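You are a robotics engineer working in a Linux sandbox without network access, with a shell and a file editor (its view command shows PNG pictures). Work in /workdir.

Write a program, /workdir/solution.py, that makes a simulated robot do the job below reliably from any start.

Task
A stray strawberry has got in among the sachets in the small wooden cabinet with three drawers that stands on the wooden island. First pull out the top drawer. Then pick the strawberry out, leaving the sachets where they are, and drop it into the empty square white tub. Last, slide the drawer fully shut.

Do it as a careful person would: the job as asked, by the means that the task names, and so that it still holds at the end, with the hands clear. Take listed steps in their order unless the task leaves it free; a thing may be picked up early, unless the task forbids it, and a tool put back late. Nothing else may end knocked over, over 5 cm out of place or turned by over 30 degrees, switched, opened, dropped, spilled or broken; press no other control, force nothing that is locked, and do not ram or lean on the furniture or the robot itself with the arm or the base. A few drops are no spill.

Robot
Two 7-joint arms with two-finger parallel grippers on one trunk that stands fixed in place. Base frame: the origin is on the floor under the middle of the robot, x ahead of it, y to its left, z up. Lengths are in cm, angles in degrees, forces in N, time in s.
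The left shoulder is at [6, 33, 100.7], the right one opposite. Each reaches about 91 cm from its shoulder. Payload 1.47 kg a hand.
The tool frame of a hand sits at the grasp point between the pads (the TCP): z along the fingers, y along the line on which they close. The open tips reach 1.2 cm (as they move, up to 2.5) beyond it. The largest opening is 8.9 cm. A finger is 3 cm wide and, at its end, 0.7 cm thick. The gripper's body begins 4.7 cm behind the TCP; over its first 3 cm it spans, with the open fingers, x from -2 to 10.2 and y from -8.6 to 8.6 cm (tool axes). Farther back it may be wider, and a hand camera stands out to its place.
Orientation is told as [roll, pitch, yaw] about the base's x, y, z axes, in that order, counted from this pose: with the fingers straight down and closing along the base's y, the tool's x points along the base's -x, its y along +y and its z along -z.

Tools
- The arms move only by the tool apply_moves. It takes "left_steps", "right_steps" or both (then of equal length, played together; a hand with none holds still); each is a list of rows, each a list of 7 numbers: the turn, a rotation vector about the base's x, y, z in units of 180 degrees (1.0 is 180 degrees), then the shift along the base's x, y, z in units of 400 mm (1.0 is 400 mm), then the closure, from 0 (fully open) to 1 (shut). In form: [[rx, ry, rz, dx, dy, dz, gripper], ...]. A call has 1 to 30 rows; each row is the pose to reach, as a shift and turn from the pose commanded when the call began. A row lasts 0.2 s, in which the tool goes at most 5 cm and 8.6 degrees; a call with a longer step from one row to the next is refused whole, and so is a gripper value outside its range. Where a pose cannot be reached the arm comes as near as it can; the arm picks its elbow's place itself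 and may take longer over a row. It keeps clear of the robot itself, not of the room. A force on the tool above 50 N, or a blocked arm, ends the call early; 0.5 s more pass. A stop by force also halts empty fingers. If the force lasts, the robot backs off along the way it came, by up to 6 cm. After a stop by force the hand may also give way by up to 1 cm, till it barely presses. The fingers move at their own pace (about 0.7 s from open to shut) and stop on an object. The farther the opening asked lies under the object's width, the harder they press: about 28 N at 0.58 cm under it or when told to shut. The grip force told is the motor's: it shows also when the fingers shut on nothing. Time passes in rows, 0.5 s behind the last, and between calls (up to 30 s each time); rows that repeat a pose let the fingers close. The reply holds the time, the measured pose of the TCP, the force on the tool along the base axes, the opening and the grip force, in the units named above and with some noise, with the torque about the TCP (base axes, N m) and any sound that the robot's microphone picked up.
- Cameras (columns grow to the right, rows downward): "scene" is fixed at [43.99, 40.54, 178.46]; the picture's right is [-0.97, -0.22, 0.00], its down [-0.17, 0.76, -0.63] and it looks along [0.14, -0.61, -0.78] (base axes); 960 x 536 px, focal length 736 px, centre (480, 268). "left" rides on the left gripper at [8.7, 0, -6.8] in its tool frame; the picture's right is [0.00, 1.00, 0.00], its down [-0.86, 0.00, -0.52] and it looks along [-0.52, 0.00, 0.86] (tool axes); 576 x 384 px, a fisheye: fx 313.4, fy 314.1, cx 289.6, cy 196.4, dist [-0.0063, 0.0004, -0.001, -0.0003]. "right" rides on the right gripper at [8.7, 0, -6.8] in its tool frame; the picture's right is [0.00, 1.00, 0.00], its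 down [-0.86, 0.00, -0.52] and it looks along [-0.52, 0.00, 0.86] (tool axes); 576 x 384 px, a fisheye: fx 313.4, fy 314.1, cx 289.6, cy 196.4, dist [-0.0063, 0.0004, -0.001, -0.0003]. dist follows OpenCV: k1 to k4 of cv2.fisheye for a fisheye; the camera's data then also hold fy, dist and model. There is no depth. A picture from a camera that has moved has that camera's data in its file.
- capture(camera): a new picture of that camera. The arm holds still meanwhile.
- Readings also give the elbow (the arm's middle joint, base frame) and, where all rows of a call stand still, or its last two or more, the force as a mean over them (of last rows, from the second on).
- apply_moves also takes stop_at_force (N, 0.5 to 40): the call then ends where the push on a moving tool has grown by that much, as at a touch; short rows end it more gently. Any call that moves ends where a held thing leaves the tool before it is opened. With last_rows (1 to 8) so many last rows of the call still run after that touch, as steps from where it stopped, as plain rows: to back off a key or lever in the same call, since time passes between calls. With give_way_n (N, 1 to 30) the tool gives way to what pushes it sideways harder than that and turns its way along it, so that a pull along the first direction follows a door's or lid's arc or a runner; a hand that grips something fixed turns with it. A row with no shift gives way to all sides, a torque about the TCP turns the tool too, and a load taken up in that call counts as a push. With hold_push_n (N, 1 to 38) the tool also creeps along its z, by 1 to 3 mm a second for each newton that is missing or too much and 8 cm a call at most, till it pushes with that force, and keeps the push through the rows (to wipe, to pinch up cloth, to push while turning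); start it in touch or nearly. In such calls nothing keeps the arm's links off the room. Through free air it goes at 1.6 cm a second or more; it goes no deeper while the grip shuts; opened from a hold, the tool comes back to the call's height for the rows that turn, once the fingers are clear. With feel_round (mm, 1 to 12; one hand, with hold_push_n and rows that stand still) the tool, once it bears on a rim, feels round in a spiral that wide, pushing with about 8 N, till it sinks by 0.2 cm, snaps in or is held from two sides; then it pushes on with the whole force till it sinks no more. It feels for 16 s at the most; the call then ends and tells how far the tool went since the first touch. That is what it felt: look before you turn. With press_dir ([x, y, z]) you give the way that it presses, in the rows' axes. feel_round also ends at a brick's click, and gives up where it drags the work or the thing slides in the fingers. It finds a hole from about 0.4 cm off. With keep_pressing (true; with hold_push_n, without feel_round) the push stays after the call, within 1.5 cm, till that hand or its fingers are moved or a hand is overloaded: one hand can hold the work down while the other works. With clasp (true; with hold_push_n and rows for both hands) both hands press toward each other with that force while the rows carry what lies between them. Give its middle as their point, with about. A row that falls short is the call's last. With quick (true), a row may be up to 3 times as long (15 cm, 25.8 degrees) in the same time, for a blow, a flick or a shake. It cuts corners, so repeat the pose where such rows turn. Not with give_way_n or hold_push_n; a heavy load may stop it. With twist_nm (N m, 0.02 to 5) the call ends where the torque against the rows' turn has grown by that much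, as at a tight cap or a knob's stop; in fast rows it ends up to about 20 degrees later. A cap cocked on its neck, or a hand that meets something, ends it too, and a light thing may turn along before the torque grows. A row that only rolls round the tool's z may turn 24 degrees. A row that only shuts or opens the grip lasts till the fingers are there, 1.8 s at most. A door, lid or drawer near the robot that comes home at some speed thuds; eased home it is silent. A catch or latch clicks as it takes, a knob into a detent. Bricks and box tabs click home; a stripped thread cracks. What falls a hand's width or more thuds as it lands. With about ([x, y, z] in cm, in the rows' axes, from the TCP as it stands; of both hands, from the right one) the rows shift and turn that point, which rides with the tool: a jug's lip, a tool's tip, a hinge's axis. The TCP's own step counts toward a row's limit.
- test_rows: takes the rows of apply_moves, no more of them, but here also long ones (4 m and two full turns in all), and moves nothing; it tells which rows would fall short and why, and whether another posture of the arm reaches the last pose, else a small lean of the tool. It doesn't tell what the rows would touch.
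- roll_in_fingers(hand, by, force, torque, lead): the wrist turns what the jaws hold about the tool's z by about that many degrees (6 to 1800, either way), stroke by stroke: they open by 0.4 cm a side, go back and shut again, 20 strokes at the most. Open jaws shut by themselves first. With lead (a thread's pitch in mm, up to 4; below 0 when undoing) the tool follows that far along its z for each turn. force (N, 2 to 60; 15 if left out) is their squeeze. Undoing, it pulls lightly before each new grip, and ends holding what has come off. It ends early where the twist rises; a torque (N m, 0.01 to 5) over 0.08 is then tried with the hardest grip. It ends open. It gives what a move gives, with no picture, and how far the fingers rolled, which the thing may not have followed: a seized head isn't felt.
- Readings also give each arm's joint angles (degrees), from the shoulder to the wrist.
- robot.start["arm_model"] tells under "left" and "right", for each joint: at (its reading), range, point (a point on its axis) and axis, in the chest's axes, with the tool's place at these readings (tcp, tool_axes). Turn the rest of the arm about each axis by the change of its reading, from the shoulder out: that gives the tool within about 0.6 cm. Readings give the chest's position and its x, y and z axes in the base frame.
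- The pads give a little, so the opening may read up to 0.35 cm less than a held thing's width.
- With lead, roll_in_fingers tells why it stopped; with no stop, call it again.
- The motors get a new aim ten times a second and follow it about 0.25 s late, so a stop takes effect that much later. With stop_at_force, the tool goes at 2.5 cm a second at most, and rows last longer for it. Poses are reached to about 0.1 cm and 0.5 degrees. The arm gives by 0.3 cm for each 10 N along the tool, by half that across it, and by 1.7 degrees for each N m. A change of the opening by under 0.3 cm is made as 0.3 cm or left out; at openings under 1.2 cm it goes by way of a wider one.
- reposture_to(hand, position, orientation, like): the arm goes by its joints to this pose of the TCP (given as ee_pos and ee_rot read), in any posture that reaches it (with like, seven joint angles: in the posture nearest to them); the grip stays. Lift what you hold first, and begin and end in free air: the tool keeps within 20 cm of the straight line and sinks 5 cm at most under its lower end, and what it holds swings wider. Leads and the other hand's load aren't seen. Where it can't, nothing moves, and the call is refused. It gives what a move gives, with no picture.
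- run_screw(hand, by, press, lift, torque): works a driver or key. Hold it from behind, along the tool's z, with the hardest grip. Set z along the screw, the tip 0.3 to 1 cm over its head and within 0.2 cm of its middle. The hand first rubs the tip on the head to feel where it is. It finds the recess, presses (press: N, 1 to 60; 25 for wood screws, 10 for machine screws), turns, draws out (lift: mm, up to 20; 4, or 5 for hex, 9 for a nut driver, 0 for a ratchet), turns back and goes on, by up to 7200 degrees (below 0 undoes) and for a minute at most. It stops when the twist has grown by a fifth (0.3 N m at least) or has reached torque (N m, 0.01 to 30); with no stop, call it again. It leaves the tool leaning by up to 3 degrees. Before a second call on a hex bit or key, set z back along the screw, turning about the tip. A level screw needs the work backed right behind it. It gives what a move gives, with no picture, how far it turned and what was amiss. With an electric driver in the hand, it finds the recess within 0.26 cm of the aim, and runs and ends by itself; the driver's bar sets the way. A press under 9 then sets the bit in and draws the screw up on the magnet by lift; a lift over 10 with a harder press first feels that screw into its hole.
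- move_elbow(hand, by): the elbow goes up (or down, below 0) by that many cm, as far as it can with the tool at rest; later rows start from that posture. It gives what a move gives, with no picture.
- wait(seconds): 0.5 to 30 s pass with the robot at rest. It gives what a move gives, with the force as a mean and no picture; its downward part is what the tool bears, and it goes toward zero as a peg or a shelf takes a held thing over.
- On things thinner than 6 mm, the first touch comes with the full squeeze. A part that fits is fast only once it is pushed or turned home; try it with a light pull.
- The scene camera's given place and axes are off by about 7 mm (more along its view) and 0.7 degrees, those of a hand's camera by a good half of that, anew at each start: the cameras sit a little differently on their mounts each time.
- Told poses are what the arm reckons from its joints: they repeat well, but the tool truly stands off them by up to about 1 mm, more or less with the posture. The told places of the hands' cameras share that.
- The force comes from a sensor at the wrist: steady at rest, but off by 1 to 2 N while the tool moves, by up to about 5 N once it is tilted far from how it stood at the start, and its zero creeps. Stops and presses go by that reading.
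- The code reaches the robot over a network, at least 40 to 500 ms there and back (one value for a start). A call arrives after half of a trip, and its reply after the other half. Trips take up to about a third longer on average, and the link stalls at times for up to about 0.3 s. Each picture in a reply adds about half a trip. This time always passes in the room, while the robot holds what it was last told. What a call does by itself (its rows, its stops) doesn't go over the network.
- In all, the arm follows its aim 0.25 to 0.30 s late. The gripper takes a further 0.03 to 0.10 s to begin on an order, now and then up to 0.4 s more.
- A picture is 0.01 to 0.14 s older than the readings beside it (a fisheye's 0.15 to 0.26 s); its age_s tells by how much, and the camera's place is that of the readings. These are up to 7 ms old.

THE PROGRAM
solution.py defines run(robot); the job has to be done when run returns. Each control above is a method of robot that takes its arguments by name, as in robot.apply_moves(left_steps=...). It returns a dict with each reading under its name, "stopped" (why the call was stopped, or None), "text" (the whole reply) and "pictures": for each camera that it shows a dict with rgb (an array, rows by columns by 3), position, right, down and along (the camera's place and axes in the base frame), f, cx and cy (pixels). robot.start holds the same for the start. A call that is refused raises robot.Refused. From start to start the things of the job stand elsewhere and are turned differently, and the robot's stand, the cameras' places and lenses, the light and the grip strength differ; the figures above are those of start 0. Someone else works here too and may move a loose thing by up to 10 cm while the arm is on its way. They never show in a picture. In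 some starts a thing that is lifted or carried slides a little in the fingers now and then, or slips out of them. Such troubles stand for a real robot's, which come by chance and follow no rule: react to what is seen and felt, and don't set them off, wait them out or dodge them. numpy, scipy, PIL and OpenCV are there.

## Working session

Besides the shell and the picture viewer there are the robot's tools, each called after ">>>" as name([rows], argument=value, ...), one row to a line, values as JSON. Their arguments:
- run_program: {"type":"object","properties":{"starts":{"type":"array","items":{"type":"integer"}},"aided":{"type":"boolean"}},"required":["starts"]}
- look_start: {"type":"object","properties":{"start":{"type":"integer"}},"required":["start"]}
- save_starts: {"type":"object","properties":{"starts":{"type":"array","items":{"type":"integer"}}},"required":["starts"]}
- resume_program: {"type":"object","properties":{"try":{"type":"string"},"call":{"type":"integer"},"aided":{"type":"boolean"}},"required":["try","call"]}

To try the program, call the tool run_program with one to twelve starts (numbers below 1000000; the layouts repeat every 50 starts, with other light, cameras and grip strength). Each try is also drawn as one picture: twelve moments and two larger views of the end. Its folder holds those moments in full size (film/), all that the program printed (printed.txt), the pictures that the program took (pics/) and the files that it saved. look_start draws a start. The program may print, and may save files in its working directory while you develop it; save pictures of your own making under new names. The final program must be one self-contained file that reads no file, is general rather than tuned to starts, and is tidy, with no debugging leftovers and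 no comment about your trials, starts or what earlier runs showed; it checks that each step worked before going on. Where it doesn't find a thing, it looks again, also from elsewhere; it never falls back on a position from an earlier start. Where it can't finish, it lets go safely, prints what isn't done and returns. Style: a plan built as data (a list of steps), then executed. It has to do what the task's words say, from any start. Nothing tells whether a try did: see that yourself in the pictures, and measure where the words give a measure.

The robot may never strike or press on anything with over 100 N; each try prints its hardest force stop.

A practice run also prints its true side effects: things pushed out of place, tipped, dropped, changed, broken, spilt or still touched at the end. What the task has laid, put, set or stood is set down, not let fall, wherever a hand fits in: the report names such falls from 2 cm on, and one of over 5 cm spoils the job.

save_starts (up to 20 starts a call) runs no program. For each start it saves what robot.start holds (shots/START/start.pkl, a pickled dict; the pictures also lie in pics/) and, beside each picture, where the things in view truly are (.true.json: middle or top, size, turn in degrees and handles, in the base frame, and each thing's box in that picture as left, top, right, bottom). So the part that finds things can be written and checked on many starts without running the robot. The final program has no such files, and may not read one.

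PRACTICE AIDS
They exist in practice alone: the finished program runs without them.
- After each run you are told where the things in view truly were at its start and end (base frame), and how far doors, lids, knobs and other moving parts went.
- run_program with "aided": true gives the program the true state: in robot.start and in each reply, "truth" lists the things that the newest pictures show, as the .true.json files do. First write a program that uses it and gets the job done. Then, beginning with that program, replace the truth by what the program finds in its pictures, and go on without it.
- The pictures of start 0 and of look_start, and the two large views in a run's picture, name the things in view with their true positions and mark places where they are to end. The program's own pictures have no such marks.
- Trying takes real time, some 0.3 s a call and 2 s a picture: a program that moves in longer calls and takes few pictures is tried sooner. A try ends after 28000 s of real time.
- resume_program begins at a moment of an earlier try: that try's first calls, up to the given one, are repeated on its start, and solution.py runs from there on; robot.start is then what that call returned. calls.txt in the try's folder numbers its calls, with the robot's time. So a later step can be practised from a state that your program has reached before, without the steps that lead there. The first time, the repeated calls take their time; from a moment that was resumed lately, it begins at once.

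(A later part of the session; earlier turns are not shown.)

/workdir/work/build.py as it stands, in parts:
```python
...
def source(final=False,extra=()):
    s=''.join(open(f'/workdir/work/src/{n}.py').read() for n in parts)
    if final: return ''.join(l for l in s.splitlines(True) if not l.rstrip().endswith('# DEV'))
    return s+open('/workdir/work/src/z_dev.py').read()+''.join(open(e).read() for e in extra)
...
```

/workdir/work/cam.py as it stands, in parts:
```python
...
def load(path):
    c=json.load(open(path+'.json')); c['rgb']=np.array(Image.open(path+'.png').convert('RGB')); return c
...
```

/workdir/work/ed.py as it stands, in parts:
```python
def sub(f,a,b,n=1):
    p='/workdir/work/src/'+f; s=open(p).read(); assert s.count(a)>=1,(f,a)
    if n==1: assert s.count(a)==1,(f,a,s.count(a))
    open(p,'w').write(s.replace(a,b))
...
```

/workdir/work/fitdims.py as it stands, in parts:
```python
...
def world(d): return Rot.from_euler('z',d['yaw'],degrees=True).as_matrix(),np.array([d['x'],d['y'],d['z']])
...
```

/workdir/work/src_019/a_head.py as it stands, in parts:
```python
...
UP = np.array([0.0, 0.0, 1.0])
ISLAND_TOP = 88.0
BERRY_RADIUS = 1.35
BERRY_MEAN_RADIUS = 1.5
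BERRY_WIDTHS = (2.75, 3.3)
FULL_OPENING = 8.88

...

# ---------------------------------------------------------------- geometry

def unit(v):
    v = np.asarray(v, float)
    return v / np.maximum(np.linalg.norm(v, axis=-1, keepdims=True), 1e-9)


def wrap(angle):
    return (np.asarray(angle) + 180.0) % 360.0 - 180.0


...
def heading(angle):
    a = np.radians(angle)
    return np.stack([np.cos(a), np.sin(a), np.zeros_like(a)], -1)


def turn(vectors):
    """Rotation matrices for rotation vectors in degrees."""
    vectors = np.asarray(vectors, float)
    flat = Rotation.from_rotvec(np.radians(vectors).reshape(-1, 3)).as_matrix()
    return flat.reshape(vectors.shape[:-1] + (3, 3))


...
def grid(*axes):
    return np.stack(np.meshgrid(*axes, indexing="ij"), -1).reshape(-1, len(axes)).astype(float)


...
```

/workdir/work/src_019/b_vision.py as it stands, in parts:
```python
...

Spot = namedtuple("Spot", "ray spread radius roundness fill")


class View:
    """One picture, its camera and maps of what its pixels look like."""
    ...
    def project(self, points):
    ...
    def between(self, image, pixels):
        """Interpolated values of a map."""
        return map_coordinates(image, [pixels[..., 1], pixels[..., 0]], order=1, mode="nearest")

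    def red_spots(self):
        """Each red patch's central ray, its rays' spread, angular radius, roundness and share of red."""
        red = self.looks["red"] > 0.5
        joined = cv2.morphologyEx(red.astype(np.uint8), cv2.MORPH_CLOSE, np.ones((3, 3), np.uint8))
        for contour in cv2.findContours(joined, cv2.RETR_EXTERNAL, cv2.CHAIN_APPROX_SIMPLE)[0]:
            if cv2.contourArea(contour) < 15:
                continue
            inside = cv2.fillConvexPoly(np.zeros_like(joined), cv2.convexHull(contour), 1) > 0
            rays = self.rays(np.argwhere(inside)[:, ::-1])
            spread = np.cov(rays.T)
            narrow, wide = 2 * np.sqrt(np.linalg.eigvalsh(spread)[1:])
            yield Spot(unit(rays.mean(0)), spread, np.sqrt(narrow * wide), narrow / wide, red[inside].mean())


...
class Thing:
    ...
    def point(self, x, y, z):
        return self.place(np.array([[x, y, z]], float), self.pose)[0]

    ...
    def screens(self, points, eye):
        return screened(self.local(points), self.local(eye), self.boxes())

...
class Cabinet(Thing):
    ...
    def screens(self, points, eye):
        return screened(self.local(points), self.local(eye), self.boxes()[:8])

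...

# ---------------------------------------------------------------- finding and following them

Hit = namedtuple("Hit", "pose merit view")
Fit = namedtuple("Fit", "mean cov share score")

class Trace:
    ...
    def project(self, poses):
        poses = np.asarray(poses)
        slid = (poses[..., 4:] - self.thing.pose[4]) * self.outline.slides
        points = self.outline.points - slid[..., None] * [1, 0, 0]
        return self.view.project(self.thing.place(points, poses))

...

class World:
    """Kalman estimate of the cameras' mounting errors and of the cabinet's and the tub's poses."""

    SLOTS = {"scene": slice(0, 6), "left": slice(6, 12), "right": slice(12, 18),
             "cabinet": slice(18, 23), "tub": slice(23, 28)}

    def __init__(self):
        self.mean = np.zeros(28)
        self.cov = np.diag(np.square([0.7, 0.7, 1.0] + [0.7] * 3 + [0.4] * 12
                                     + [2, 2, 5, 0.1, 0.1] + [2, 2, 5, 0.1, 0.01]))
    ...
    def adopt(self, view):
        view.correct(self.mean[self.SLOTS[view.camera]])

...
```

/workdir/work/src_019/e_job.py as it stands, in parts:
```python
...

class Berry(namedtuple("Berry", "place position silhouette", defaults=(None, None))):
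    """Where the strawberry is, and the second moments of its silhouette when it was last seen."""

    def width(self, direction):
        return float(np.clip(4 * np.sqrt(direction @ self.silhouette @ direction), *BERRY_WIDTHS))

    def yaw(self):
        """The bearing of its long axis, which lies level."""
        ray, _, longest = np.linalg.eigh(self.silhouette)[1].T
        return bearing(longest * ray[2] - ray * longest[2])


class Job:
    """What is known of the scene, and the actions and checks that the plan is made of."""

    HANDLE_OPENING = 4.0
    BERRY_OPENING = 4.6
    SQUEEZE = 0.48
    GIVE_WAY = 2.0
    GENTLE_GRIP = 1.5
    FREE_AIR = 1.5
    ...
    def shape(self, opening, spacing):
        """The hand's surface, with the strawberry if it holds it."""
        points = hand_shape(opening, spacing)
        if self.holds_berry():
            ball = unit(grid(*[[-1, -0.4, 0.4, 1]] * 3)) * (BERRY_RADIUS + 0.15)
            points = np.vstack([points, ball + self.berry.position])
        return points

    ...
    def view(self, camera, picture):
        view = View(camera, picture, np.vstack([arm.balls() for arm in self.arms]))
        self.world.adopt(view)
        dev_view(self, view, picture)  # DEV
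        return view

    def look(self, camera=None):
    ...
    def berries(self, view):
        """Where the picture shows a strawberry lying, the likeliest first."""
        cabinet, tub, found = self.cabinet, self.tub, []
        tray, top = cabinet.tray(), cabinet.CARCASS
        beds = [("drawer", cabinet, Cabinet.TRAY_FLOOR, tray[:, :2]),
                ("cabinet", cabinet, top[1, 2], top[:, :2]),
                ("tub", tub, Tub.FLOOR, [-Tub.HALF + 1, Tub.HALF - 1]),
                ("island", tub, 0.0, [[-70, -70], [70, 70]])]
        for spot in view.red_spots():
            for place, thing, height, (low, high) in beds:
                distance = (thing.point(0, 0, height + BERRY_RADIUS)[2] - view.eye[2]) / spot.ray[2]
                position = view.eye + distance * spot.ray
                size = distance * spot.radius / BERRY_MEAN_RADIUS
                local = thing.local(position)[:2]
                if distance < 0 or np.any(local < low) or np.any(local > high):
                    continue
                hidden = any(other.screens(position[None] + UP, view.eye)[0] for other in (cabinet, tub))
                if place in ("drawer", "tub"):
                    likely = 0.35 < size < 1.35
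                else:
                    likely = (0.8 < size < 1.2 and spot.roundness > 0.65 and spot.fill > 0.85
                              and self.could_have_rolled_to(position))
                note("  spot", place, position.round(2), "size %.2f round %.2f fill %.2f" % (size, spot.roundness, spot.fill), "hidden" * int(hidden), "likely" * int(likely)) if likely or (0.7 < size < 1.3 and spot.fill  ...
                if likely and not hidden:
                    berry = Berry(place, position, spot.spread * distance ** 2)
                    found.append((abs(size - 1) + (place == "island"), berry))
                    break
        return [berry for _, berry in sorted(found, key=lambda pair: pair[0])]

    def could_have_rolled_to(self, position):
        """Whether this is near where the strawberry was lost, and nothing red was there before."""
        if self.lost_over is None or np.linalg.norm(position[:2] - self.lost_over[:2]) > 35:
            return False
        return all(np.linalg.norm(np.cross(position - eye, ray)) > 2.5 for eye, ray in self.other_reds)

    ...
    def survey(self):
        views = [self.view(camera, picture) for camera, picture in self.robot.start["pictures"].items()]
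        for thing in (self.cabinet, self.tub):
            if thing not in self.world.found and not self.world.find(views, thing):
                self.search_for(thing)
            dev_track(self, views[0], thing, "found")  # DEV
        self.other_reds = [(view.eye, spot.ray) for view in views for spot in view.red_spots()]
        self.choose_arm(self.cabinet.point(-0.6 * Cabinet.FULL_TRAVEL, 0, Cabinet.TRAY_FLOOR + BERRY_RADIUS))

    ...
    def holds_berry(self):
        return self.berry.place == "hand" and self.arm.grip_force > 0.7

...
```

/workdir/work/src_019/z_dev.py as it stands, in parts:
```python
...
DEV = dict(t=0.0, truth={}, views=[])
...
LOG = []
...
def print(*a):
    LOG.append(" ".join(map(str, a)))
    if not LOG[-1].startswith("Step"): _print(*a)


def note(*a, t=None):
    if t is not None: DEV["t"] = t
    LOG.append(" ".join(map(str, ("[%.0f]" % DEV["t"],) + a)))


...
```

View /workdir/work/z.png

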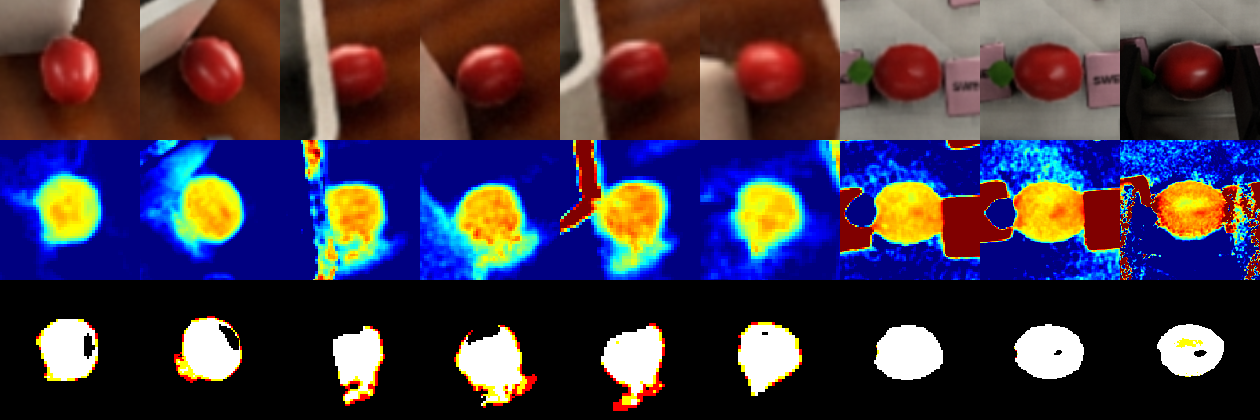

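```bash
cd /workdir/work; python3 - <<'P'
from ed import *
sub('a_head.py','''BERRY_RADIUS = 1.35
BERRY_MEAN_RADIUS = 1.5
BERRY_WIDTHS = (2.75, 3.3)
''','''BERRY_RADII = np.array([1.65, 1.4, 1.35])
''')
between('b_vision.py','    def red_spots(self):','\n\n# ------','''    def onto(self, rays, height):
        """Where rays of this camera come down to a height."""
        return self.eye + rays * (height - self.eye[2]) / np.minimum(rays[..., 2:], -1e-3)

    def red_spots(self):
        """Each red patch's central ray and angular radius."""
        red = (self.looks["red"] > 0.5).astype(np.uint8)
        joined = cv2.morphologyEx(red, cv2.MORPH_CLOSE, np.ones((3, 3), np.uint8))
        for contour in cv2.findContours(joined, cv2.RETR_EXTERNAL, cv2.CHAIN_APPROX_SIMPLE)[0]:
            if cv2.contourArea(contour) >= 15:
                inside = cv2.fillConvexPoly(np.zeros_like(joined), cv2.convexHull(contour), 1)
                rays = self.rays(np.argwhere(inside)[:, ::-1])
                yield unit(rays.mean(0)), np.sqrt(2 * rays.var(0).sum())
''')
sub('b_vision.py','''Spot = namedtuple("Spot", "ray spread radius roundness fill")


''','')
sub('b_vision.py','''

# ---------------------------------------------------------------- finding and following them
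''','''

class Berry(namedtuple("Berry", "place position yaw", defaults=(None, None))):
    """On or in what the strawberry is, its middle, and the bearing of its long axis."""

    def width(self, direction):
        return 2 * float(np.linalg.norm(direction @ turn(UP * self.yaw) * BERRY_RADII))


# ---------------------------------------------------------------- finding and following them
''')
sub('b_vision.py','''class World:
''','''def fit_berry(view, place, position):
    """The strawberry near this position whose outline best parts red from the rest, and how well."""
    circle = heading(np.arange(0.0, 360.0, 10.0))[:, :2]
    for span, yaw_step in ((1.5, 45), (0.3, 10)):
        steps = np.linspace(-span, span, 13) * view.focal[0] / np.linalg.norm(position - view.eye)
        trials = grid(steps, steps, np.arange(0, 180, yaw_step))
        rays = view.rays(view.project(position) + trials[:, :2])
        middles = view.onto(rays, position[2])
        shapes = turn(UP * trials[:, 2:]) * BERRY_RADII
        facing = unit(np.linalg.solve(shapes, rays[..., None])[..., 0])
        across = unit(np.cross(facing, view.axes[:, 0]))
        rims = circle @ np.stack([across, np.cross(facing, across)], 1) @ shapes.transpose(0, 2, 1)
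        red = [view.between(view.looks["red"], view.project(middles[:, None] + scale * rims)).mean(1)
               for scale in (0.4, 0.8, 0.95, 1.1, 1.25)]
        scores = (red[1] + red[2] - red[3] - red[4]) / 2
        best = np.argmax(scores)
        position = middles[best]
    return Berry(place, position, trials[best, 2]), min(scores[best], red[0][best] - 0.2)


class World:
''')
between('e_job.py','class Berry(','class Job:','')
between('e_job.py','        for spot in view.red_spots():\n            for place','    def could_have','''        for ray, radius in view.red_spots():
            for place, thing, height, (low, high) in beds:
                position = view.onto(ray, thing.point(0, 0, height + BERRY_RADII[2])[2])
                size = radius * np.linalg.norm(position - view.eye) / BERRY_RADII.mean()
                local = thing.local(position)[:2]
                walled = place in ("drawer", "tub")
                if (0.35 < size < 1.8 and np.all((low < local) & (local < high))
                        and (walled or self.could_have_rolled_to(position))
                        and not any(other.screens(position[None] + UP, view.eye)[0] for other in (cabinet, tub))):
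                    berry, score = fit_berry(view, place, position)
                    note("  spot", place, berry.position.round(2), "moved", (berry.position - position).round(2)[:2], "yaw %.0f size %.2f score %.2f" % (berry.yaw, size, score))  # DEV
                    if score > (0.2 if walled else 0.48):
                        found.append((score + 0.3 * walled, berry))
        return [berry for _, berry in sorted(found, key=lambda pair: -pair[0])]

''')
sub('e_job.py','''        self.world.adopt(view)
        dev_view''','''        self.world.adopt(view)
        if self.cabinet_home is None or (camera == "scene" and self.holds_berry()):
            self.other_reds += [(view.eye, ray) for ray, radius in view.red_spots()]
        dev_view''')
sub('e_job.py','''        self.other_reds = [(view.eye, spot.ray) for view in views for spot in view.red_spots()]
''','')
sub('e_job.py','(BERRY_RADIUS + 0.15)','BERRY_RADII.mean()')
sub('e_job.py','BERRY_RADIUS','BERRY_RADII[2]',2)
P
cat > t_berry.py <<'P'
import sys,pickle,glob,os,time
from build import source
exec(source())
for d in sorted(sum((glob.glob(f'/workdir/runs/{a}*') for a in sys.argv[2:]),[])):
    V=pickle.load(open(d+'/views.pkl','rb')); j=Job.__new__(Job); j.world=World(); j.cabinet,j.tub=j.world.cabinet,j.world.tub; j.other_reds=[]; out=[]
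    for k,x in enumerate(V):
        p=dict(x['picture']); p['rgb']=cv2.imdecode(p['rgb'],1); v=View(x['camera'],p,x['balls']); j.world.mean[:]=x.get('after',x['mean']); j.world.adopt(v)
        if k<5:
            j.other_reds+=[(v.eye,r) for r,_ in v.red_spots()]; continue
        j.lost_over=j.tub.point(0,0,0); LOG.clear(); j.berries(v)
        for l in LOG:
            w=l.split()
            if sys.argv[1]=='all': print(k,x['camera'],l[6:])
            elif w[2]=='drawer':
                b=np.array(l.split('[')[2].split(']')[0].split(),float); e=j.cabinet.local(b)[:2]+[j.cabinet.travel-4.45,0]
                out.append('%.2f,%.2f/%.0f/%s'%(*e,wrap(2*(float(w[-5])-j.cabinet.yaw-90))/2,w[-1]))
            elif w[2]=='tub': out.append('tub'+w[-1])
            else: out.append('#%d%s%s'%(k,w[2][:3].upper(),w[-1]))
    print(os.path.basename(d)[9:],len(j.other_reds),' '.join(out),flush=True)
P
python3 t_berry.py all 019_start24 | cut -c1-110; python3 t_berry.py few 018
```

```text
6 right spot drawer [ 66.58 -18.34 112.51] moved [ 0. -0.] yaw 80 size 1.08 score 0.80
6 right t spot drawer [ 66.58 -18.34 112.51] moved [ 0. -0.] yaw 80 size 1.08 score 0.80
6 right t t spot drawer [ 66.58 -18.34 112.51] moved [ 0. -0.] yaw 80 size 1.08 score 0.80
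6 right t t t spot drawer [ 66.58 -18.34 112.51] moved [ 0. -0.] yaw 80 size 1.08 score 0.80
6 right t t t t spot drawer [ 66.58 -18.34 112.51] moved [ 0. -0.] yaw 80 size 1.08 score 0.80
6 right t t t t t spot drawer [ 66.58 -18.34 112.51] moved [ 0. -0.] yaw 80 size 1.08 score 0.80
6 right t t t t t t spot drawer [ 66.58 -18.34 112.51] moved [ 0. -0.] yaw 80 size 1.08 score 0.80
6 right t t t t t t t spot drawer [ 66.58 -18.34 112.51] moved [ 0. -0.] yaw 80 size 1.08 score 0.80
6 right t t t t t t t t spot drawer [ 66.58 -18.34 112.51] moved [ 0. -0.] yaw 80 size 1.08 score 0.80
6 right t t t t t t t t t spot drawer [ 66.58 -18.34 112.51] moved [ 0. -0.] yaw 80 size 1.08 score 0.80
6 right t t t t t t t t t t spot drawer [ 66.58 -18.34 112.51] moved [ 0. -0.] yaw 80 size 1.08 score 0.80
6 right t t t t t t t t t t t spot drawer [ 66.58 -18.34 112.51] moved [ 0. -0.] yaw 80 size 1.08 score 0.80
6 right t t t t t t t t t t t t spot drawer [ 66.58 -18.34 112.51] moved [ 0. -0.] yaw 80 size 1.08 score 0.80
6 right t t t t t t t t t t t t t spot drawer [ 66.58 -18.34 112.51] moved [ 0. -0.] yaw 80 size 1.08 score 0.
6 right t t t t t t t t t t t t t t spot drawer [ 66.58 -18.34 112.51] moved [ 0. -0.] yaw 80 size 1.08 score 
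6 right t t t t t t t t t t t t t t t spot drawer [ 66.58 -18.34 112.51] moved [ 0. -0.] yaw 80 size 1.08 scor
6 right t t t t t t t t t t t t t t t t spot drawer [ 66.58 -18.34 112.51] moved [ 0. -0.] yaw 80 size 1.08 sc
6 right t t t t t t t t t t t t t t t t t spot drawer [ 66.58 -18.34 112.51] moved [ 0. -0.] yaw 80 size 1.08 
6 right t t t t t t t t t t t t t t t t t t spot drawer [ 66.58 -18.34 112.51] moved [ 0. -0.] yaw 80 size 1.0
6 right t t t t t t t t t t t t t t t t t t t spot drawer [ 66.58 -18.34 112.51] moved [ 0. -0.] yaw 80 size 1
6 right t t t t t t t t t t t t t t t t t t t t spot drawer [ 66.58 -18.34 112.51] moved [ 0. -0.] yaw 80 size
6 right t t t t t t t t t t t t t t t t t t t t t spot drawer [ 66.58 -18.34 112.51] moved [ 0. -0.] yaw 80 si
6 right t t t t t t t t t t t t t t t t t t t t t t spot drawer [ 66.58 -18.34 112.51] moved [ 0. -0.] yaw 80 
6 right t t t t t t t t t t t t t t t t t t t t t t t spot drawer [ 66.58 -18.34 112.51] moved [ 0. -0.] yaw 8
6 right t t t t t t t t t t t t t t t t t t t t t t t t spot drawer [ 66.58 -18.34 112.51] moved [ 0. -0.] yaw
6 right t t t t t t t t t t t t t t t t t t t t t t t t t spot drawer [ 66.58 -18.34 112.51] moved [ 0. -0.] y
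6 right t t t t t t t t t t t t t t t t t t t t t t t t t t spot drawer [ 66.58 -18.34 112.51] moved [ 0. -0.]
6 right t t t t t t t t t t t t t t t t t t t t t t t t t t t spot drawer [ 66.58 -18.34 112.51] moved [ 0. -0
6 right t t t t t t t t t t t t t t t t t t t t t t t t t t t t spot drawer [ 66.58 -18.34 112.51] moved [ 0. 
6 right t t t t t t t t t t t t t t t t t t t t t t t t t t t t t spot drawer [ 66.58 -18.34 112.51] moved [ 0
6 right t t t t t t t t t t t t t t t t t t t t t t t t t t t t t t spot drawer [ 66.58 -18.34 112.51] moved [
6 right t t t t t t t t t t t t t t t t t t t t t t t t t t t t t t t spot drawer [ 66.58 -18.34 112.51] moved
6 right t t t t t t t t t t t t t t t t t t t t t t t t t t t t t t t t spot drawer [ 66.58 -18.34 112.51] mov
6 right t t t t t t t t t t t t t t t t t t t t t t t t t t t t t t t t t spot drawer [ 66.58 -18.34 112.51] m
6 right t t t t t t t t t t t t t t t t t t t t t t t t t t t t t t t t t t spot drawer [ 66.58 -18.34 112.51]
6 right t t t t t t t t t t t t t t t t t t t t t t t t t t t t t t t t t t t spot drawer [ 66.58 -18.34 112.5
6 right t t t t t t t t t t t t t t t t t t t t t t t t t t t t t t t t t t t t spot drawer [ 66.58 -18.34 112
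6 right t t t t t t t t t t t t t t t t t t t t t t t t t t t t t t t t t t t t t spot drawer [ 66.58 -18.34 1
6 right t t t t t t t t t t t t t t t t t t t t t t t t t t t t t t t t t t t t t t spot drawer [ 66.58 -18.34
6 right t t t t t t t t t t t t t t t t t t t t t t t t t t t t t t t t t t t t t t t spot drawer [ 66.58 -18.
6 right t t t t t t t t t t t t t t t t t t t t t t t t t t t t t t t t t t t t t t t t spot drawer [ 66.58 -1
6 right t t t t t t t t t t t t t t t t t t t t t t t t t t t t t t t t t t t t t t t t t spot drawer [ 66.58 
6 right t t t t t t t t t t t t t t t t t t t t t t t t t t t t t t t t t t t t t t t t t t spot drawer [ 66.5
6 right t t t t t t t t t t t t t t t t t t t t t t t t t t t t t t t t t t t t t t t t t t t spot drawer [ 66
6 right t t t t t t t t t t t t t t t t t t t t t t t t t t t t t t t t t t t t t t t t t t t t spot drawer [ 
6 right t t t t t t t t t t t t t t t t t t t t t t t t t t t t t t t t t t t t t t t t t t t t t spot drawer 
6 right t t t t t t t t t t t t t t t t t t t t t t t t t t t t t t t t t t t t t t t t t t t t t t spot drawe
6 right t t t t t t t t t t t t t t t t t t t t t t t t t t t t t t t t t t t t t t t t t t t t t t t spot dra
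6 right t t t t t t t t t t t t t t t t t t t t t t t t t t t t t t t t t t t t t t t t t t t t t t t t spot d
6 right t t t t t t t t t t t t t t t t t t t t t t t t t t t t t t t t t t t t t t t t t t t t t t t t t spot
6 right t t t t t t t t t t t t t t t t t t t t t t t t t t t t t t t t t t t t t t t t t t t t t t t t t t sp
6 right t t t t t t t t t t t t t t t t t t t t t t t t t t t t t t t t t t t t t t t t t t t t t t t t t t t 
6 right t t t t t t t t t t t t t t t t t t t t t t t t t t t t t t t t t t t t t t t t t t t t t t t t t t t 
6 right t t t t t t t t t t t t t t t t t t t t t t t t t t t t t t t t t t t t t t t t t t t t t t t t t t t 
6 right t t t t t t t t t t t t t t t t t t t t t t t t t t t t t t t t t t t t t t t t t t t t t t t t t t t 
6 right t t t t t t t t t t t t t t t t t t t t t t t t t t t t t t t t t t t t t t t t t t t t t t t t t t t 
6 right t t t t t t t t t t t t t t t t t t t t t t t t t t t t t t t t t t t t t t t t t t t t t t t t t t t 
6 right t t t t t t t t t t t t t t t t t t t t t t t t t t t t t t t t t t t t t t t t t t t t t t t t t t t 
6 right t t t t t t t t t t t t t t t t t t t t t t t t t t t t t t t t t t t t t t t t t t t t t t t t t t t 
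6 right t t t t t t t t t t t t t t t t t t t t t t t t t t t t t t t t t t t t t t t t t t t t t t t t t t t 
6 right t t t t t t t t t t t t t t t t t t t t t t t t t t t t t t t t t t t t t t t t t t t t t t t t t t t 
6 right t t t t t t t t t t t t t t t t t t t t t t t t t t t t t t t t t t t t t t t t t t t t t t t t t t t 
6 right t t t t t t t t t t t t t t t t t t t t t t t t t t t t t t t t t t t t t t t t t t t t t t t t t t t 
6 right t t t t t t t t t t t t t t t t t t t t t t t t t t t t t t t t t t t t t t t t t t t t t t t t t t t 
6 right t t t t t t t t t t t t t t t t t t t t t t t t t t t t t t t t t t t t t t t t t t t t t t t t t t t 
6 right t t t t t t t t t t t t t t t t t t t t t t t t t t t t t t t t t t t t t t t t t t t t t t t t t t t 
6 right t t t t t t t t t t t t t t t t t t t t t t t t t t t t t t t t t t t t t t t t t t t t t t t t t t t 
6 right t t t t t t t t t t t t t t t t t t t t t t t t t t t t t t t t t t t t t t t t t t t t t t t t t t t 
6 right t t t t t t t t t t t t t t t t t t t t t t t t t t t t t t t t t t t t t t t t t t t t t t t t t t t 
6 right t t t t t t t t t t t t t t t t t t t t t t t t t t t t t t t t t t t t t t t t t t t t t t t t t t t 
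6 right t t t t t t t t t t t t t t t t t t t t t t t t t t t t t t t t t t t t t t t t t t t t t t t t t t t 
6 right t t t t t t t t t t t t t t t t t t t t t t t t t t t t t t t t t t t t t t t t t t t t t t t t t t t 
6 right t t t t t t t t t t t t t t t t t t t t t t t t t t t t t t t t t t t t t t t t t t t t t t t t t t t 
6 right t t t t t t t t t t t t t t t t t t t t t t t t t t t t t t t t t t t t t t t t t t t t t t t t t t t 
6 right t t t t t t t t t t t t t t t t t t t t t t t t t t t t t t t t t t t t t t t t t t t t t t t t t t t 
6 right t t t t t t t t t t t t t t t t t t t t t t t t t t t t t t t t t t t t t t t t t t t t t t t t t t t 
6 right t t t t t t t t t t t t t t t t t t t t t t t t t t t t t t t t t t t t t t t t t t t t t t t t t t t 
6 right t t t t t t t t t t t t t t t t t t t t t t t t t t t t t t t t t t t t t t t t t t t t t t t t t t t 
6 right t t t t t t t t t t t t t t t t t t t t t t t t t t t t t t t t t t t t t t t t t t t t t t t t t t t 
6 right t t t t t t t t t t t t t t t t t t t t t t t t t t t t t t t t t t t t t t t t t t t t t t t t t t t 
6 right t t t t t t t t t t t t t t t t t t t t t t t t t t t t t t t t t t t t t t t t t t t t t t t t t t t 
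6 right t t t t t t t t t t t t t t t t t t t t t t t t t t t t t t t t t t t t t t t t t t t t t t t t t t t 
6 right t t t t t t t t t t t t t t t t t t t t t t t t t t t t t t t t t t t t t t t t t t t t t t t t t t t 
6 right t t t t t t t t t t t t t t t t t t t t t t t t t t t t t t t t t t t t t t t t t t t t t t t t t t t 
6 right t t t t t t t t t t t t t t t t t t t t t t t t t t t t t t t t t t t t t t t t t t t t t t t t t t t 
6 right t t t t t t t t t t t t t t t t t t t t t t t t t t t t t t t t t t t t t t t t t t t t t t t t t t t 
6 right t t t t t t t t t t t t t t t t t t t t t t t t t t t t t t t t t t t t t t t t t t t t t t t t t t t 
6 right t t t t t t t t t t t t t t t t t t t t t t t t t t t t t t t t t t t t t t t t t t t t t t t t t t t 
6 right t t t t t t t t t t t t t t t t t t t t t t t t t t t t t t t t t t t t t t t t t t t t t t t t t t t 
6 right t t t t t t t t t t t t t t t t t t t t t t t t t t t t t t t t t t t t t t t t t t t t t t t t t t t 
6 right t t t t t t t t t t t t t t t t t t t t t t t t t t t t t t t t t t t t t t t t t t t t t t t t t t t 
6 right t t t t t t t t t t t t t t t t t t t t t t t t t t t t t t t t t t t t t t t t t t t t t t t t t t t 
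6 right t t t t t t t t t t t t t t t t t t t t t t t t t t t t t t t t t t t t t t t t t t t t t t t t t t t 
6 right t t t t t t t t t t t t t t t t t t t t t t t t t t t t t t t t t t t t t t t t t t t t t t t t t t t 
6 right t t t t t t t t t t t t t t t t t t t t t t t t t t t t t t t t t t t t t t t t t t t t t t t t t t t 
6 right t t t t t t t t t t t t t t t t t t t t t t t t t t t t t t t t t t t t t t t t t t t t t t t t t t t 
6 right t t t t t t t t t t t t t t t t t t t t t t t t t t t t t t t t t t t t t t t t t t t t t t t t t t t 
6 right t t t t t t t t t t t t t t t t t t t t t t t t t t t t t t t t t t t t t t t t t t t t t t t t t t t 
6 right t t t t t t t t t t t t t t t t t t t t t t t t t t t t t t t t t t t t t t t t t t t t t t t t t t t 
6 right t t t t t t t t t t t t t t t t t t t t t t t t t t t t t t t t t t t t t t t t t t t t t t t t t t t 
6 right t t t t t t t t t t t t t t t t t t t t t t t t t t t t t t t t t t t t t t t t t t t t t t t t t t t 
6 right t t t t t t t t t t t t t t t t t t t t t t t t t t t t t t t t t t t t t t t t t t t t t t t t t t t 
6 right t t t t t t t t t t t t t t t t t t t t t t t t t t t t t t t t t t t t t t t t t t t t t t t t t t t 
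6 right t t t t t t t t t t t t t t t t t t t t t t t t t t t t t t t t t t t t t t t t t t t t t t t t t t t 
6 right t t t t t t t t t t t t t t t t t t t t t t t t t t t t t t t t t t t t t t t t t t t t t t t t t t t 
6 right t t t t t t t t t t t t t t t t t t t t t t t t t t t t t t t t t t t t t t t t t t t t t t t t t t t 
6 right t t t t t t t t t t t t t t t t t t t t t t t t t t t t t t t t t t t t t t t t t t t t t t t t t t t 
6 right t t t t t t t t t t t t t t t t t t t t t t t t t t t t t t t t t t t t t t t t t t t t t t t t t t t 
6 right t t t t t t t t t t t t t t t t t t t t t t t t t t t t t t t t t t t t t t t t t t t t t t t t t t t 
6 right t t t t t t t t t t t t t t t t t t t t t t t t t t t t t t t t t t t t t t t t t t t t t t t t t t t 
6 right t t t t t t t t t t t t t t t t t t t t t t t t t t t t t t t t t t t t t t t t t t t t t t t t t t t 
6 right t t t t t t t t t t t t t t t t t t t t t t t t t t t t t t t t t t t t t t t t t t t t t t t t t t t 
6 right t t t t t t t t t t t t t t t t t t t t t t t t t t t t t t t t t t t t t t t t t t t t t t t t t t t 
6 right t t t t t t t t t t t t t t t t t t t t t t t t t t t t t t t t t t t t t t t t t t t t t t t t t t t 
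6 right t t t t t t t t t t t t t t t t t t t t t t t t t t t t t t t t t t t t t t t t t t t t t t t t t t t 
6 right t t t t t t t t t t t t t t t t t t t t t t t t t t t t t t t t t t t t t t t t t t t t t t t t t t t 
6 right t t t t t t t t t t t t t t t t t t t t t t t t t t t t t t t t t t t t t t t t t t t t t t t t t t t 
6 right t t t t t t t t t t t t t t t t t t t t t t t t t t t t t t t t t t t t t t t t t t t t t t t t t t t 
6 right t t t t t t t t t t t t t t t t t t t t t t t t t t t t t t t t t t t t t t t t t t t t t t t t t t t 
6 right t t t t t t t t t t t t t t t t t t t t t t t t t t t t t t t t t t t t t t t t t t t t t t t t t t t 
6 right t t t t t t t t t t t t t t t t t t t t t t t t t t t t t t t t t t t t t t t t t t t t t t t t t t t 
6 right t t t t t t t t t t t t t t t t t t t t t t t t t t t t t t t t t t t t t t t t t t t t t t t t t t t 
6 right t t t t t t t t t t t t t t t t t t t t t t t t t t t t t t t t t t t t t t t t t t t t t t t t t t t 
6 right t t t t t t t t t t t t t t t t t t t t t t t t t t t t t t t t t t t t t t t t t t t t t t t t t t t 
6 right t t t t t t t t t t t t t t t t t t t t t t t t t t t t t t t t t t t t t t t t t t t t t t t t t t t 
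6 right t t t t t t t t t t t t t t t t t t t t t t t t t t t t t t t t t t t t t t t t t t t t t t t t t t t 
6 right t t t t t t t t t t t t t t t t t t t t t t t t t t t t t t t t t t t t t t t t t t t t t t t t t t t 
6 right t t t t t t t t t t t t t t t t t t t t t t t t t t t t t t t t t t t t t t t t t t t t t t t t t t t 
6 right t t t t t t t t t t t t t t t t t t t t t t t t t t t t t t t t t t t t t t t t t t t t t t t t t t t 
6 right t t t t t t t t t t t t t t t t t t t t t t t t t t t t t t t t t t t t t t t t t t t t t t t t t t t 
6 right t t t t t t t t t t t t t t t t t t t t t t t t t t t t t t t t t t t t t t t t t t t t t t t t t t t 
6 right t t t t t t t t t t t t t t t t t t t t t t t t t t t t t t t t t t t t t t t t t t t t t t t t t t t 
6 right t t t t t t t t t t t t t t t t t t t t t t t t t t t t t t t t t t t t t t t t t t t t t t t t t t t 
6 right t t t t t t t t t t t t t t t t t t t t t t t t t t t t t t t t t t t t t t t t t t t t t t t t t t t 
6 right t t t t t t t t t t t t t t t t t t t t t t t t t t t t t t t t t t t t t t t t t t t t t t t t t t t 
6 right t t t t t t t t t t t t t t t t t t t t t t t t t t t t t t t t t t t t t t t t t t t t t t t t t t t 
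< truncated lines 137-59272 >
...t t t t t t t t t t t t t t t t t t t t t t t t t t t t t t t t t t t t t t t t t t t t t t t t t 
6 right t t t t t t t t t t t t t t t t t t t t t t t t t t t t t t t t t t t t t t t t t t t t t t t t t t t 
6 right t t t t t t t t t t t t t t t t t t t t t t t t t t t t t t t t t t t t t t t t t t t t t t t t t t t 
6 right t t t t t t t t t t t t t t t t t t t t t t t t t t t t t t t t t t t t t t t t t t t t t t t t t t t 
6 right t t t t t t t t t t t t t t t t t t t t t t t t t t t t t t t t t t t t t t t t t t t t t t t t t t t 
6 right t t t t t t t t t t t t t t t t t t t t t t t t t t t t t t t t t t t t t t t t t t t t t t t t t t t 
6 right t t t t t t t t t t t t t t t t t t t t t t t t t t t t t t t t t t t t t t t t t t t t t t t t t t t 
6 right t t t t t t t t t t t t t t t t t t t t t t t t t t t t t t t t t t t t t t t t t t t t t t t t t t t 
6 right t t t t t t t t t t t t t t t t t t t t t t t t t t t t t t t t t t t t t t t t t t t t t t t t t t t 
6 right t t t t t t t t t t t t t t t t t t t t t t t t t t t t t t t t t t t t t t t t t t t t t t t t t t t 
6 right t t t t t t t t t t t t t t t t t t t t t t t t t t t t t t t t t t t t t t t t t t t t t t t t t t t 
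6 right t t t t t t t t t t t t t t t t t t t t t t t t t t t t t t t t t t t t t t t t t t t t t t t t t t t 
6 right t t t t t t t t t t t t t t t t t t t t t t t t t t t t t t t t t t t t t t t t t t t t t t t t t t t 
6 right t t t t t t t t t t t t t t t t t t t t t t t t t t t t t t t t t t t t t t t t t t t t t t t t t t t 
6 right t t t t t t t t t t t t t t t t t t t t t t t t t t t t t t t t t t t t t t t t t t t t t t t t t t t 
6 right t t t t t t t t t t t t t t t t t t t t t t t t t t t t t t t t t t t t t t t t t t t t t t t t t t t 
6 right t t t t t t t t t t t t t t t t t t t t t t t t t t t t t t t t t t t t t t t t t t t t t t t t t t t 
6 right t t t t t t t t t t t t t t t t t t t t t t t t t t t t t t t t t t t t t t t t t t t t t t t t t t t 
6 right t t t t t t t t t t t t t t t t t t t t t t t t t t t t t t t t t t t t t t t t t t t t t t t t t t t 
6 right t t t t t t t t t t t t t t t t t t t t t t t t t t t t t t t t t t t t t t t t t t t t t t t t t t t 
6 right t t t t t t t t t t t t t t t t t t t t t t t t t t t t t t t t t t t t t t t t t t t t t t t t t t t 
6 right t t t t t t t t t t t t t t t t t t t t t t t t t t t t t t t t t t t t t t t t t t t t t t t t t t t 
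6 right t t t t t t t t t t t t t t t t t t t t t t t t t t t t t t t t t t t t t t t t t t t t t t t t t t t 
6 right t t t t t t t t t t t t t t t t t t t t t t t t t t t t t t t t t t t t t t t t t t t t t t t t t t t 
6 right t t t t t t t t t t t t t t t t t t t t t t t t t t t t t t t t t t t t t t t t t t t t t t t t t t t 
6 right t t t t t t t t t t t t t t t t t t t t t t t t t t t t t t t t t t t t t t t t t t t t t t t t t t t 
6 right t t t t t t t t t t t t t t t t t t t t t t t t t t t t t t t t t t t t t t t t t t t t t t t t t t t 
6 right t t t t t t t t t t t t t t t t t t t t t t t t t t t t t t t t t t t t t t t t t t t t t t t t t t t 
6 right t t t t t t t t t t t t t t t t t t t t t t t t t t t t t t t t t t t t t t t t t t t t t t t t t t t 
6 right t t t t t t t t t t t t t t t t t t t t t t t t t t t t t t t t t t t t t t t t t t t t t t t t t t t 
6 right t t t t t t t t t t t t t t t t t t t t t t t t t t t t t t t t t t t t t t t t t t t t t t t t t t t 
6 right t t t t t t t t t t t t t t t t t t t t t t t t t t t t t t t t t t t t t t t t t t t t t t t t t t t 
6 right t t t t t t t t t t t t t t t t t t t t t t t t t t t t t t t t t t t t t t t t t t t t t t t t t t t 
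6 right t t t t t t t t t t t t t t t t t t t t t t t t t t t t t t t t t t t t t t t t t t t t t t t t t t t 
6 right t t t t t t t t t t t t t t t t t t t t t t t t t t t t t t t t t t t t t t t t t t t t t t t t t t t 
6 right t t t t t t t t t t t t t t t t t t t t t t t t t t t t t t t t t t t t t t t t t t t t t t t t t t t 
6 right t t t t t t t t t t t t t t t t t t t t t t t t t t t t t t t t t t t t t t t t t t t t t t t t t t t 
6 right t t t t t t t t t t t t t t t t t t t t t t t t t t t t t t t t t t t t t t t t t t t t t t t t t t t 
6 right t t t t t t t t t t t t t t t t t t t t t t t t t t t t t t t t t t t t t t t t t t t t t t t t t t t 
6 right t t t t t t t t t t t t t t t t t t t t t t t t t t t t t t t t t t t t t t t t t t t t t t t t t t t 
6 right t t t t t t t t t t t t t t t t t t t t t t t t t t t t t t t t t t t t t t t t t t t t t t t t t t t 
6 right t t t t t t t t t t t t t t t t t t t t t t t t t t t t t t t t t t t t t t t t t t t t t t t t t t t 
6 right t t t t t t t t t t t t t t t t t t t t t t t t t t t t t t t t t t t t t t t t t t t t t t t t t t t 
6 right t t t t t t t t t t t t t t t t t t t t t t t t t t t t t t t t t t t t t t t t t t t t t t t t t t t 
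6 right t t t t t t t t t t t t t t t t t t t t t t t t t t t t t t t t t t t t t t t t t t t t t t t t t t t 
6 right t t t t t t t t t t t t t t t t t t t t t t t t t t t t t t t t t t t t t t t t t t t t t t t t t t t 
6 right t t t t t t t t t t t t t t t t t t t t t t t t t t t t t t t t t t t t t t t t t t t t t t t t t t t 
6 right t t t t t t t t t t t t t t t t t t t t t t t t t t t t t t t t t t t t t t t t t t t t t t t t t t t 
6 right t t t t t t t t t t t t t t t t t t t t t t t t t t t t t t t t t t t t t t t t t t t t t t t t t t t 
6 right t t t t t t t t t t t t t t t t t t t t t t t t t t t t t t t t t t t t t t t t t t t t t t t t t t t 
6 right t t t t t t t t t t t t t t t t t t t t t t t t t t t t t t t t t t t t t t t t t t t t t t t t t t t 
6 right t t t t t t t t t t t t t t t t t t t t t t t t t t t t t t t t t t t t t t t t t t t t t t t t t t t 
6 right t t t t t t t t t t t t t t t t t t t t t t t t t t t t t t t t t t t t t t t t t t t t t t t t t t t 
6 right t t t t t t t t t t t t t t t t t t t t t t t t t t t t t t t t t t t t t t t t t t t t t t t t t t t 
6 right t t t t t t t t t t t t t t t t t t t t t t t t t t t t t t t t t t t t t t t t t t t t t t t t t t t 
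6 right t t t t t t t t t t t t t t t t t t t t t t t t t t t t t t t t t t t t t t t t t t t t t t t t t t t 
6 right t t t t t t t t t t t t t t t t t t t t t t t t t t t t t t t t t t t t t t t t t t t t t t t t t t t 
6 right t t t t t t t t t t t t t t t t t t t t t t t t t t t t t t t t t t t t t t t t t t t t t t t t t t t 
6 right t t t t t t t t t t t t t t t t t t t t t t t t t t t t t t t t t t t t t t t t t t t t t t t t t t t 
6 right t t t t t t t t t t t t t t t t t t t t t t t t t t t t t t t t t t t t t t t t t t t t t t t t t t t 
6 right t t t t t t t t t t t t t t t t t t t t t t t t t t t t t t t t t t t t t t t t t t t t t t t t t t t 
6 right t t t t t t t t t t t t t t t t t t t t t t t t t t t t t t t t t t t t t t t t t t t t t t t t t t t 
6 right t t t t t t t t t t t t t t t t t t t t t t t t t t t t t t t t t t t t t t t t t t t t t t t t t t t 
6 right t t t t t t t t t t t t t t t t t t t t t t t t t t t t t t t t t t t t t t t t t t t t t t t t t t t 
6 right t t t t t t t t t t t t t t t t t t t t t t t t t t t t t t t t t t t t t t t t t t t t t t t t t t t 
6 right t t t t t t t t t t t t t t t t t t t t t t t t t t t t t t t t t t t t t t t t t t t t t t t t t t t 
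6 right t t t t t t t t t t t t t t t t t t t t t t t t t t t t t t t t t t t t t t t t t t t t t t t t t t t 
6 right t t t t t t t t t t t t t t t t t t t t t t t t t t t t t t t t t t t t t t t t t t t t t t t t t t t 
6 right t t t t t t t t t t t t t t t t t t t t t t t t t t t t t t t t t t t t t t t t t t t t t t t t t t t 
6 right t t t t t t t t t t t t t t t t t t t t t t t t t t t t t t t t t t t t t t t t t t t t t t t t t t t 
6 right t t t t t t t t t t t t t t t t t t t t t t t t t t t t t t t t t t t t t t t t t t t t t t t t t t t 
6 right t t t t t t t t t t t t t t t t t t t t t t t t t t t t t t t t t t t t t t t t t t t t t t t t t t t 
6 right t t t t t t t t t t t t t t t t t t t t t t t t t t t t t t t t t t t t t t t t t t t t t t t t t t t 
6 right t t t t t t t t t t t t t t t t t t t t t t t t t t t t t t t t t t t t t t t t t t t t t t t t t t t 
6 right t t t t t t t t t t t t t t t t t t t t t t t t t t t t t t t t t t t t t t t t t t t t t t t t t t t 
6 right t t t t t t t t t t t t t t t t t t t t t t t t t t t t t t t t t t t t t t t t t t t t t t t t t t t 
6 right t t t t t t t t t t t t t t t t t t t t t t t t t t t t t t t t t t t t t t t t t t t t t t t t t t t 
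6 right t t t t t t t t t t t t t t t t t t t t t t t t t t t t t t t t t t t t t t t t t t t t t t t t t t t 
6 right t t t t t t t t t t t t t t t t t t t t t t t t t t t t t t t t t t t t t t t t t t t t t t t t t t t 
6 right t t t t t t t t t t t t t t t t t t t t t t t t t t t t t t t t t t t t t t t t t t t t t t t t t t t 
6 right t t t t t t t t t t t t t t t t t t t t t t t t t t t t t t t t t t t t t t t t t t t t t t t t t t t 
6 right t t t t t t t t t t t t t t t t t t t t t t t t t t t t t t t t t t t t t t t t t t t t t t t t t t t 
6 right t t t t t t t t t t t t t t t t t t t t t t t t t t t t t t t t t t t t t t t t t t t t t t t t t t t 
6 right t t t t t t t t t t t t t t t t t t t t t t t t t t t t t t t t t t t t t t t t t t t t t t t t t t t 
6 right t t t t t t t t t t t t t t t t t t t t t t t t t t t t t t t t t t t t t t t t t t t t t t t t t t t 
6 right t t t t t t t t t t t t t t t t t t t t t t t t t t t t t t t t t t t t t t t t t t t t t t t t t t t 
6 right t t t t t t t t t t t t t t t t t t t t t t t t t t t t t t t t t t t t t t t t t t t t t t t t t t t 
6 right t t t t t t t t t t t t t t t t t t t t t t t t t t t t t t t t t t t t t t t t t t t t t t t t t t t 
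6 right t t t t t t t t t t t t t t t t t t t t t t t t t t t t t t t t t t t t t t t t t t t t t t t t t t t 
6 right t t t t t t t t t t t t t t t t t t t t t t t t t t t t t t t t t t t t t t t t t t t t t t t t t t t 
6 right t t t t t t t t t t t t t t t t t t t t t t t t t t t t t t t t t t t t t t t t t t t t t t t t t t t 
6 right t t t t t t t t t t t t t t t t t t t t t t t t t t t t t t t t t t t t t t t t t t t t t t t t t t t 
6 right t t t t t t t t t t t t t t t t t t t t t t t t t t t t t t t t t t t t t t t t t t t t t t t t t t t 
6 right t t t t t t t t t t t t t t t t t t t t t t t t t t t t t t t t t t t t t t t t t t t t t t t t t t t 
6 right t t t t t t t t t t t t t t t t t t t t t t t t t t t t t t t t t t t t t t t t t t t t t t t t t t t 
6 right t t t t t t t t t t t t t t t t t t t t t t t t t t t t t t t t t t t t t t t t t t t t t t t t t t t 
6 right t t t t t t t t t t t t t t t t t t t t t t t t t t t t t t t t t t t t t t t t t t t t t t t t t t t 
6 right t t t t t t t t t t t t t t t t t t t t t t t t t t t t t t t t t t t t t t t t t t t t t t t t t t t 
6 right t t t t t t t t t t t t t t t t t t t t t t t t t t t t t t t t t t t t t t t t t t t t t t t t t t t 
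6 right t t t t t t t t t t t t t t t t t t t t t t t t t t t t t t t t t t t t t t t t t t t t t t t t t t t 
6 right t t t t t t t t t t t t t t t t t t t t t t t t t t t t t t t t t t t t t t t t t t t t t t t t t t t 
6 right t t t t t t t t t t t t t t t t t t t t t t t t t t t t t t t t t t t t t t t t t t t t t t t t t t t 
6 right t t t t t t t t t t t t t t t t t t t t t t t t t t t t t t t t t t t t t t t t t t t t t t t t t t t 
6 right t t t t t t t t t t t t t t t t t t t t t t t t t t t t t t t t t t t t t t t t t t t t t t t t t t t 
6 right t t t t t t t t t t t t t t t t t t t t t t t t t t t t t t t t t t t t t t t t t t t t t t t t t t t 
6 right t t t t t t t t t t t t t t t t t t t t t t t t t t t t t t t t t t t t t t t t t t t t t t t t t t t 
6 right t t t t t t t t t t t t t t t t t t t t t t t t t t t t t t t t t t t t t t t t t t t t t t t t t t t 
6 right t t t t t t t t t t t t t t t t t t t t t t t t t t t t t t t t t t t t t t t t t t t t t t t t t t t 
6 right t t t t t t t t t t t t t t t t t t t t t t t t t t t t t t t t t t t t t t t t t t t t t t t t t t t 
6 right t t t t t t t t t t t t t t t t t t t t t t t t t t t t t t t t t t t t t t t t t t t t t t t t t t t 
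6 right t t t t t t t t t t t t t t t t t t t t t t t t t t t t t t t t t t t t t t t t t t t t t t t t t t t 
6 right t t t t t t t t t t t t t t t t t t t t t t t t t t t t t t t t t t t t t t t t t t t t t t t t t t t 
6 right t t t t t t t t t t t t t t t t t t t t t t t t t t t t t t t t t t t t t t t t t t t t t t t t t t t 
6 right t t t t t t t t t t t t t t t t t t t t t t t t t t t t t t t t t t t t t t t t t t t t t t t t t t t 
6 right t t t t t t t t t t t t t t t t t t t t t t t t t t t t t t t t t t t t t t t t t t t t t t t t t t t 
6 right t t t t t t t t t t t t t t t t t t t t t t t t t t t t t t t t t t t t t t t t t t t t t t t t t t t 
6 right t t t t t t t t t t t t t t t t t t t t t t t t t t t t t t t t t t t t t t t t t t t t t t t t t t t 
6 right t t t t t t t t t t t t t t t t t t t t t t t t t t t t t t t t t t t t t t t t t t t t t t t t t t t 
6 right t t t t t t t t t t t t t t t t t t t t t t t t t t t t t t t t t t t t t t t t t t t t t t t t t t t 
6 right t t t t t t t t t t t t t t t t t t t t t t t t t t t t t t t t t t t t t t t t t t t t t t t t t t t 
6 right t t t t t t t t t t t t t t t t t t t t t t t t t t t t t t t t t t t t t t t t t t t t t t t t t t t 
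6 right t t t t t t t t t t t t t t t t t t t t t t t t t t t t t t t t t t t t t t t t t t t t t t t t t t t 
6 right t t t t t t t t t t t t t t t t t t t t t t t t t t t t t t t t t t t t t t t t t t t t t t t t t t t 
6 right t t t t t t t t t t t t t t t t t t t t t t t t t t t t t t t t t t t t t t t t t t t t t t t t t t t 
6 right t t t t t t t t t t t t t t t t t t t t t t t t t t t t t t t t t t t t t t t t t t t t t t t t t t t 
6 right t t t t t t t t t t t t t t t t t t t t t t t t t t t t t t t t t t t t t t t t t t t t t t t t t t t 
6 right t t t t t t t t t t t t t t t t t t t t t t t t t t t t t t t t t t t t t t t t t t t t t t t t t t t 
6 right t t t t t t t t t t t t t t t t t t t t t t t t t t t t t t t t t t t t t t t t t t t t t t t t t t t 
6 right t t t t t t t t t t t t t t t t t t t t t t t t t t t t t t t t t t t t t t t t t t t t t t t t t t t 
6 right t t t t t t t t t t t t t t t t t t t t t t t t t t t t t t t t t t t t t t t t t t t t t t t t t t t 
6 right t t t t t t t t t t t t t t t t t t t t t t t t t t t t t t t t t t t t t t t t t t t t t t t t t t t 
6 right t t t t t t t t t t t t t t t t t t t t t t t t t t t t t t t t t t t t t t t t t t t t t t t t t t t 
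6 right t t t t t t t t t t t t t t t t t t t t t t t t t t t t t t t t t t t t t t t t t t t t t t t t t t t Traceback (most recent call last):
  File "/workdir/work/t_berry.py", line 19, in <module>
    print(os.path.basename(d)[9:],len(j.other_reds),' '.join(out),flush=True)
    ~~~~~^^^^^^^^^^^^^^^^^^^^^^^^^^^^^^^^^^^^^^^^^^^^^^^^^^^^^^^^^^^^^^^^^^^^
TypeError: print() got an unexpected keyword argument 'flush'
```

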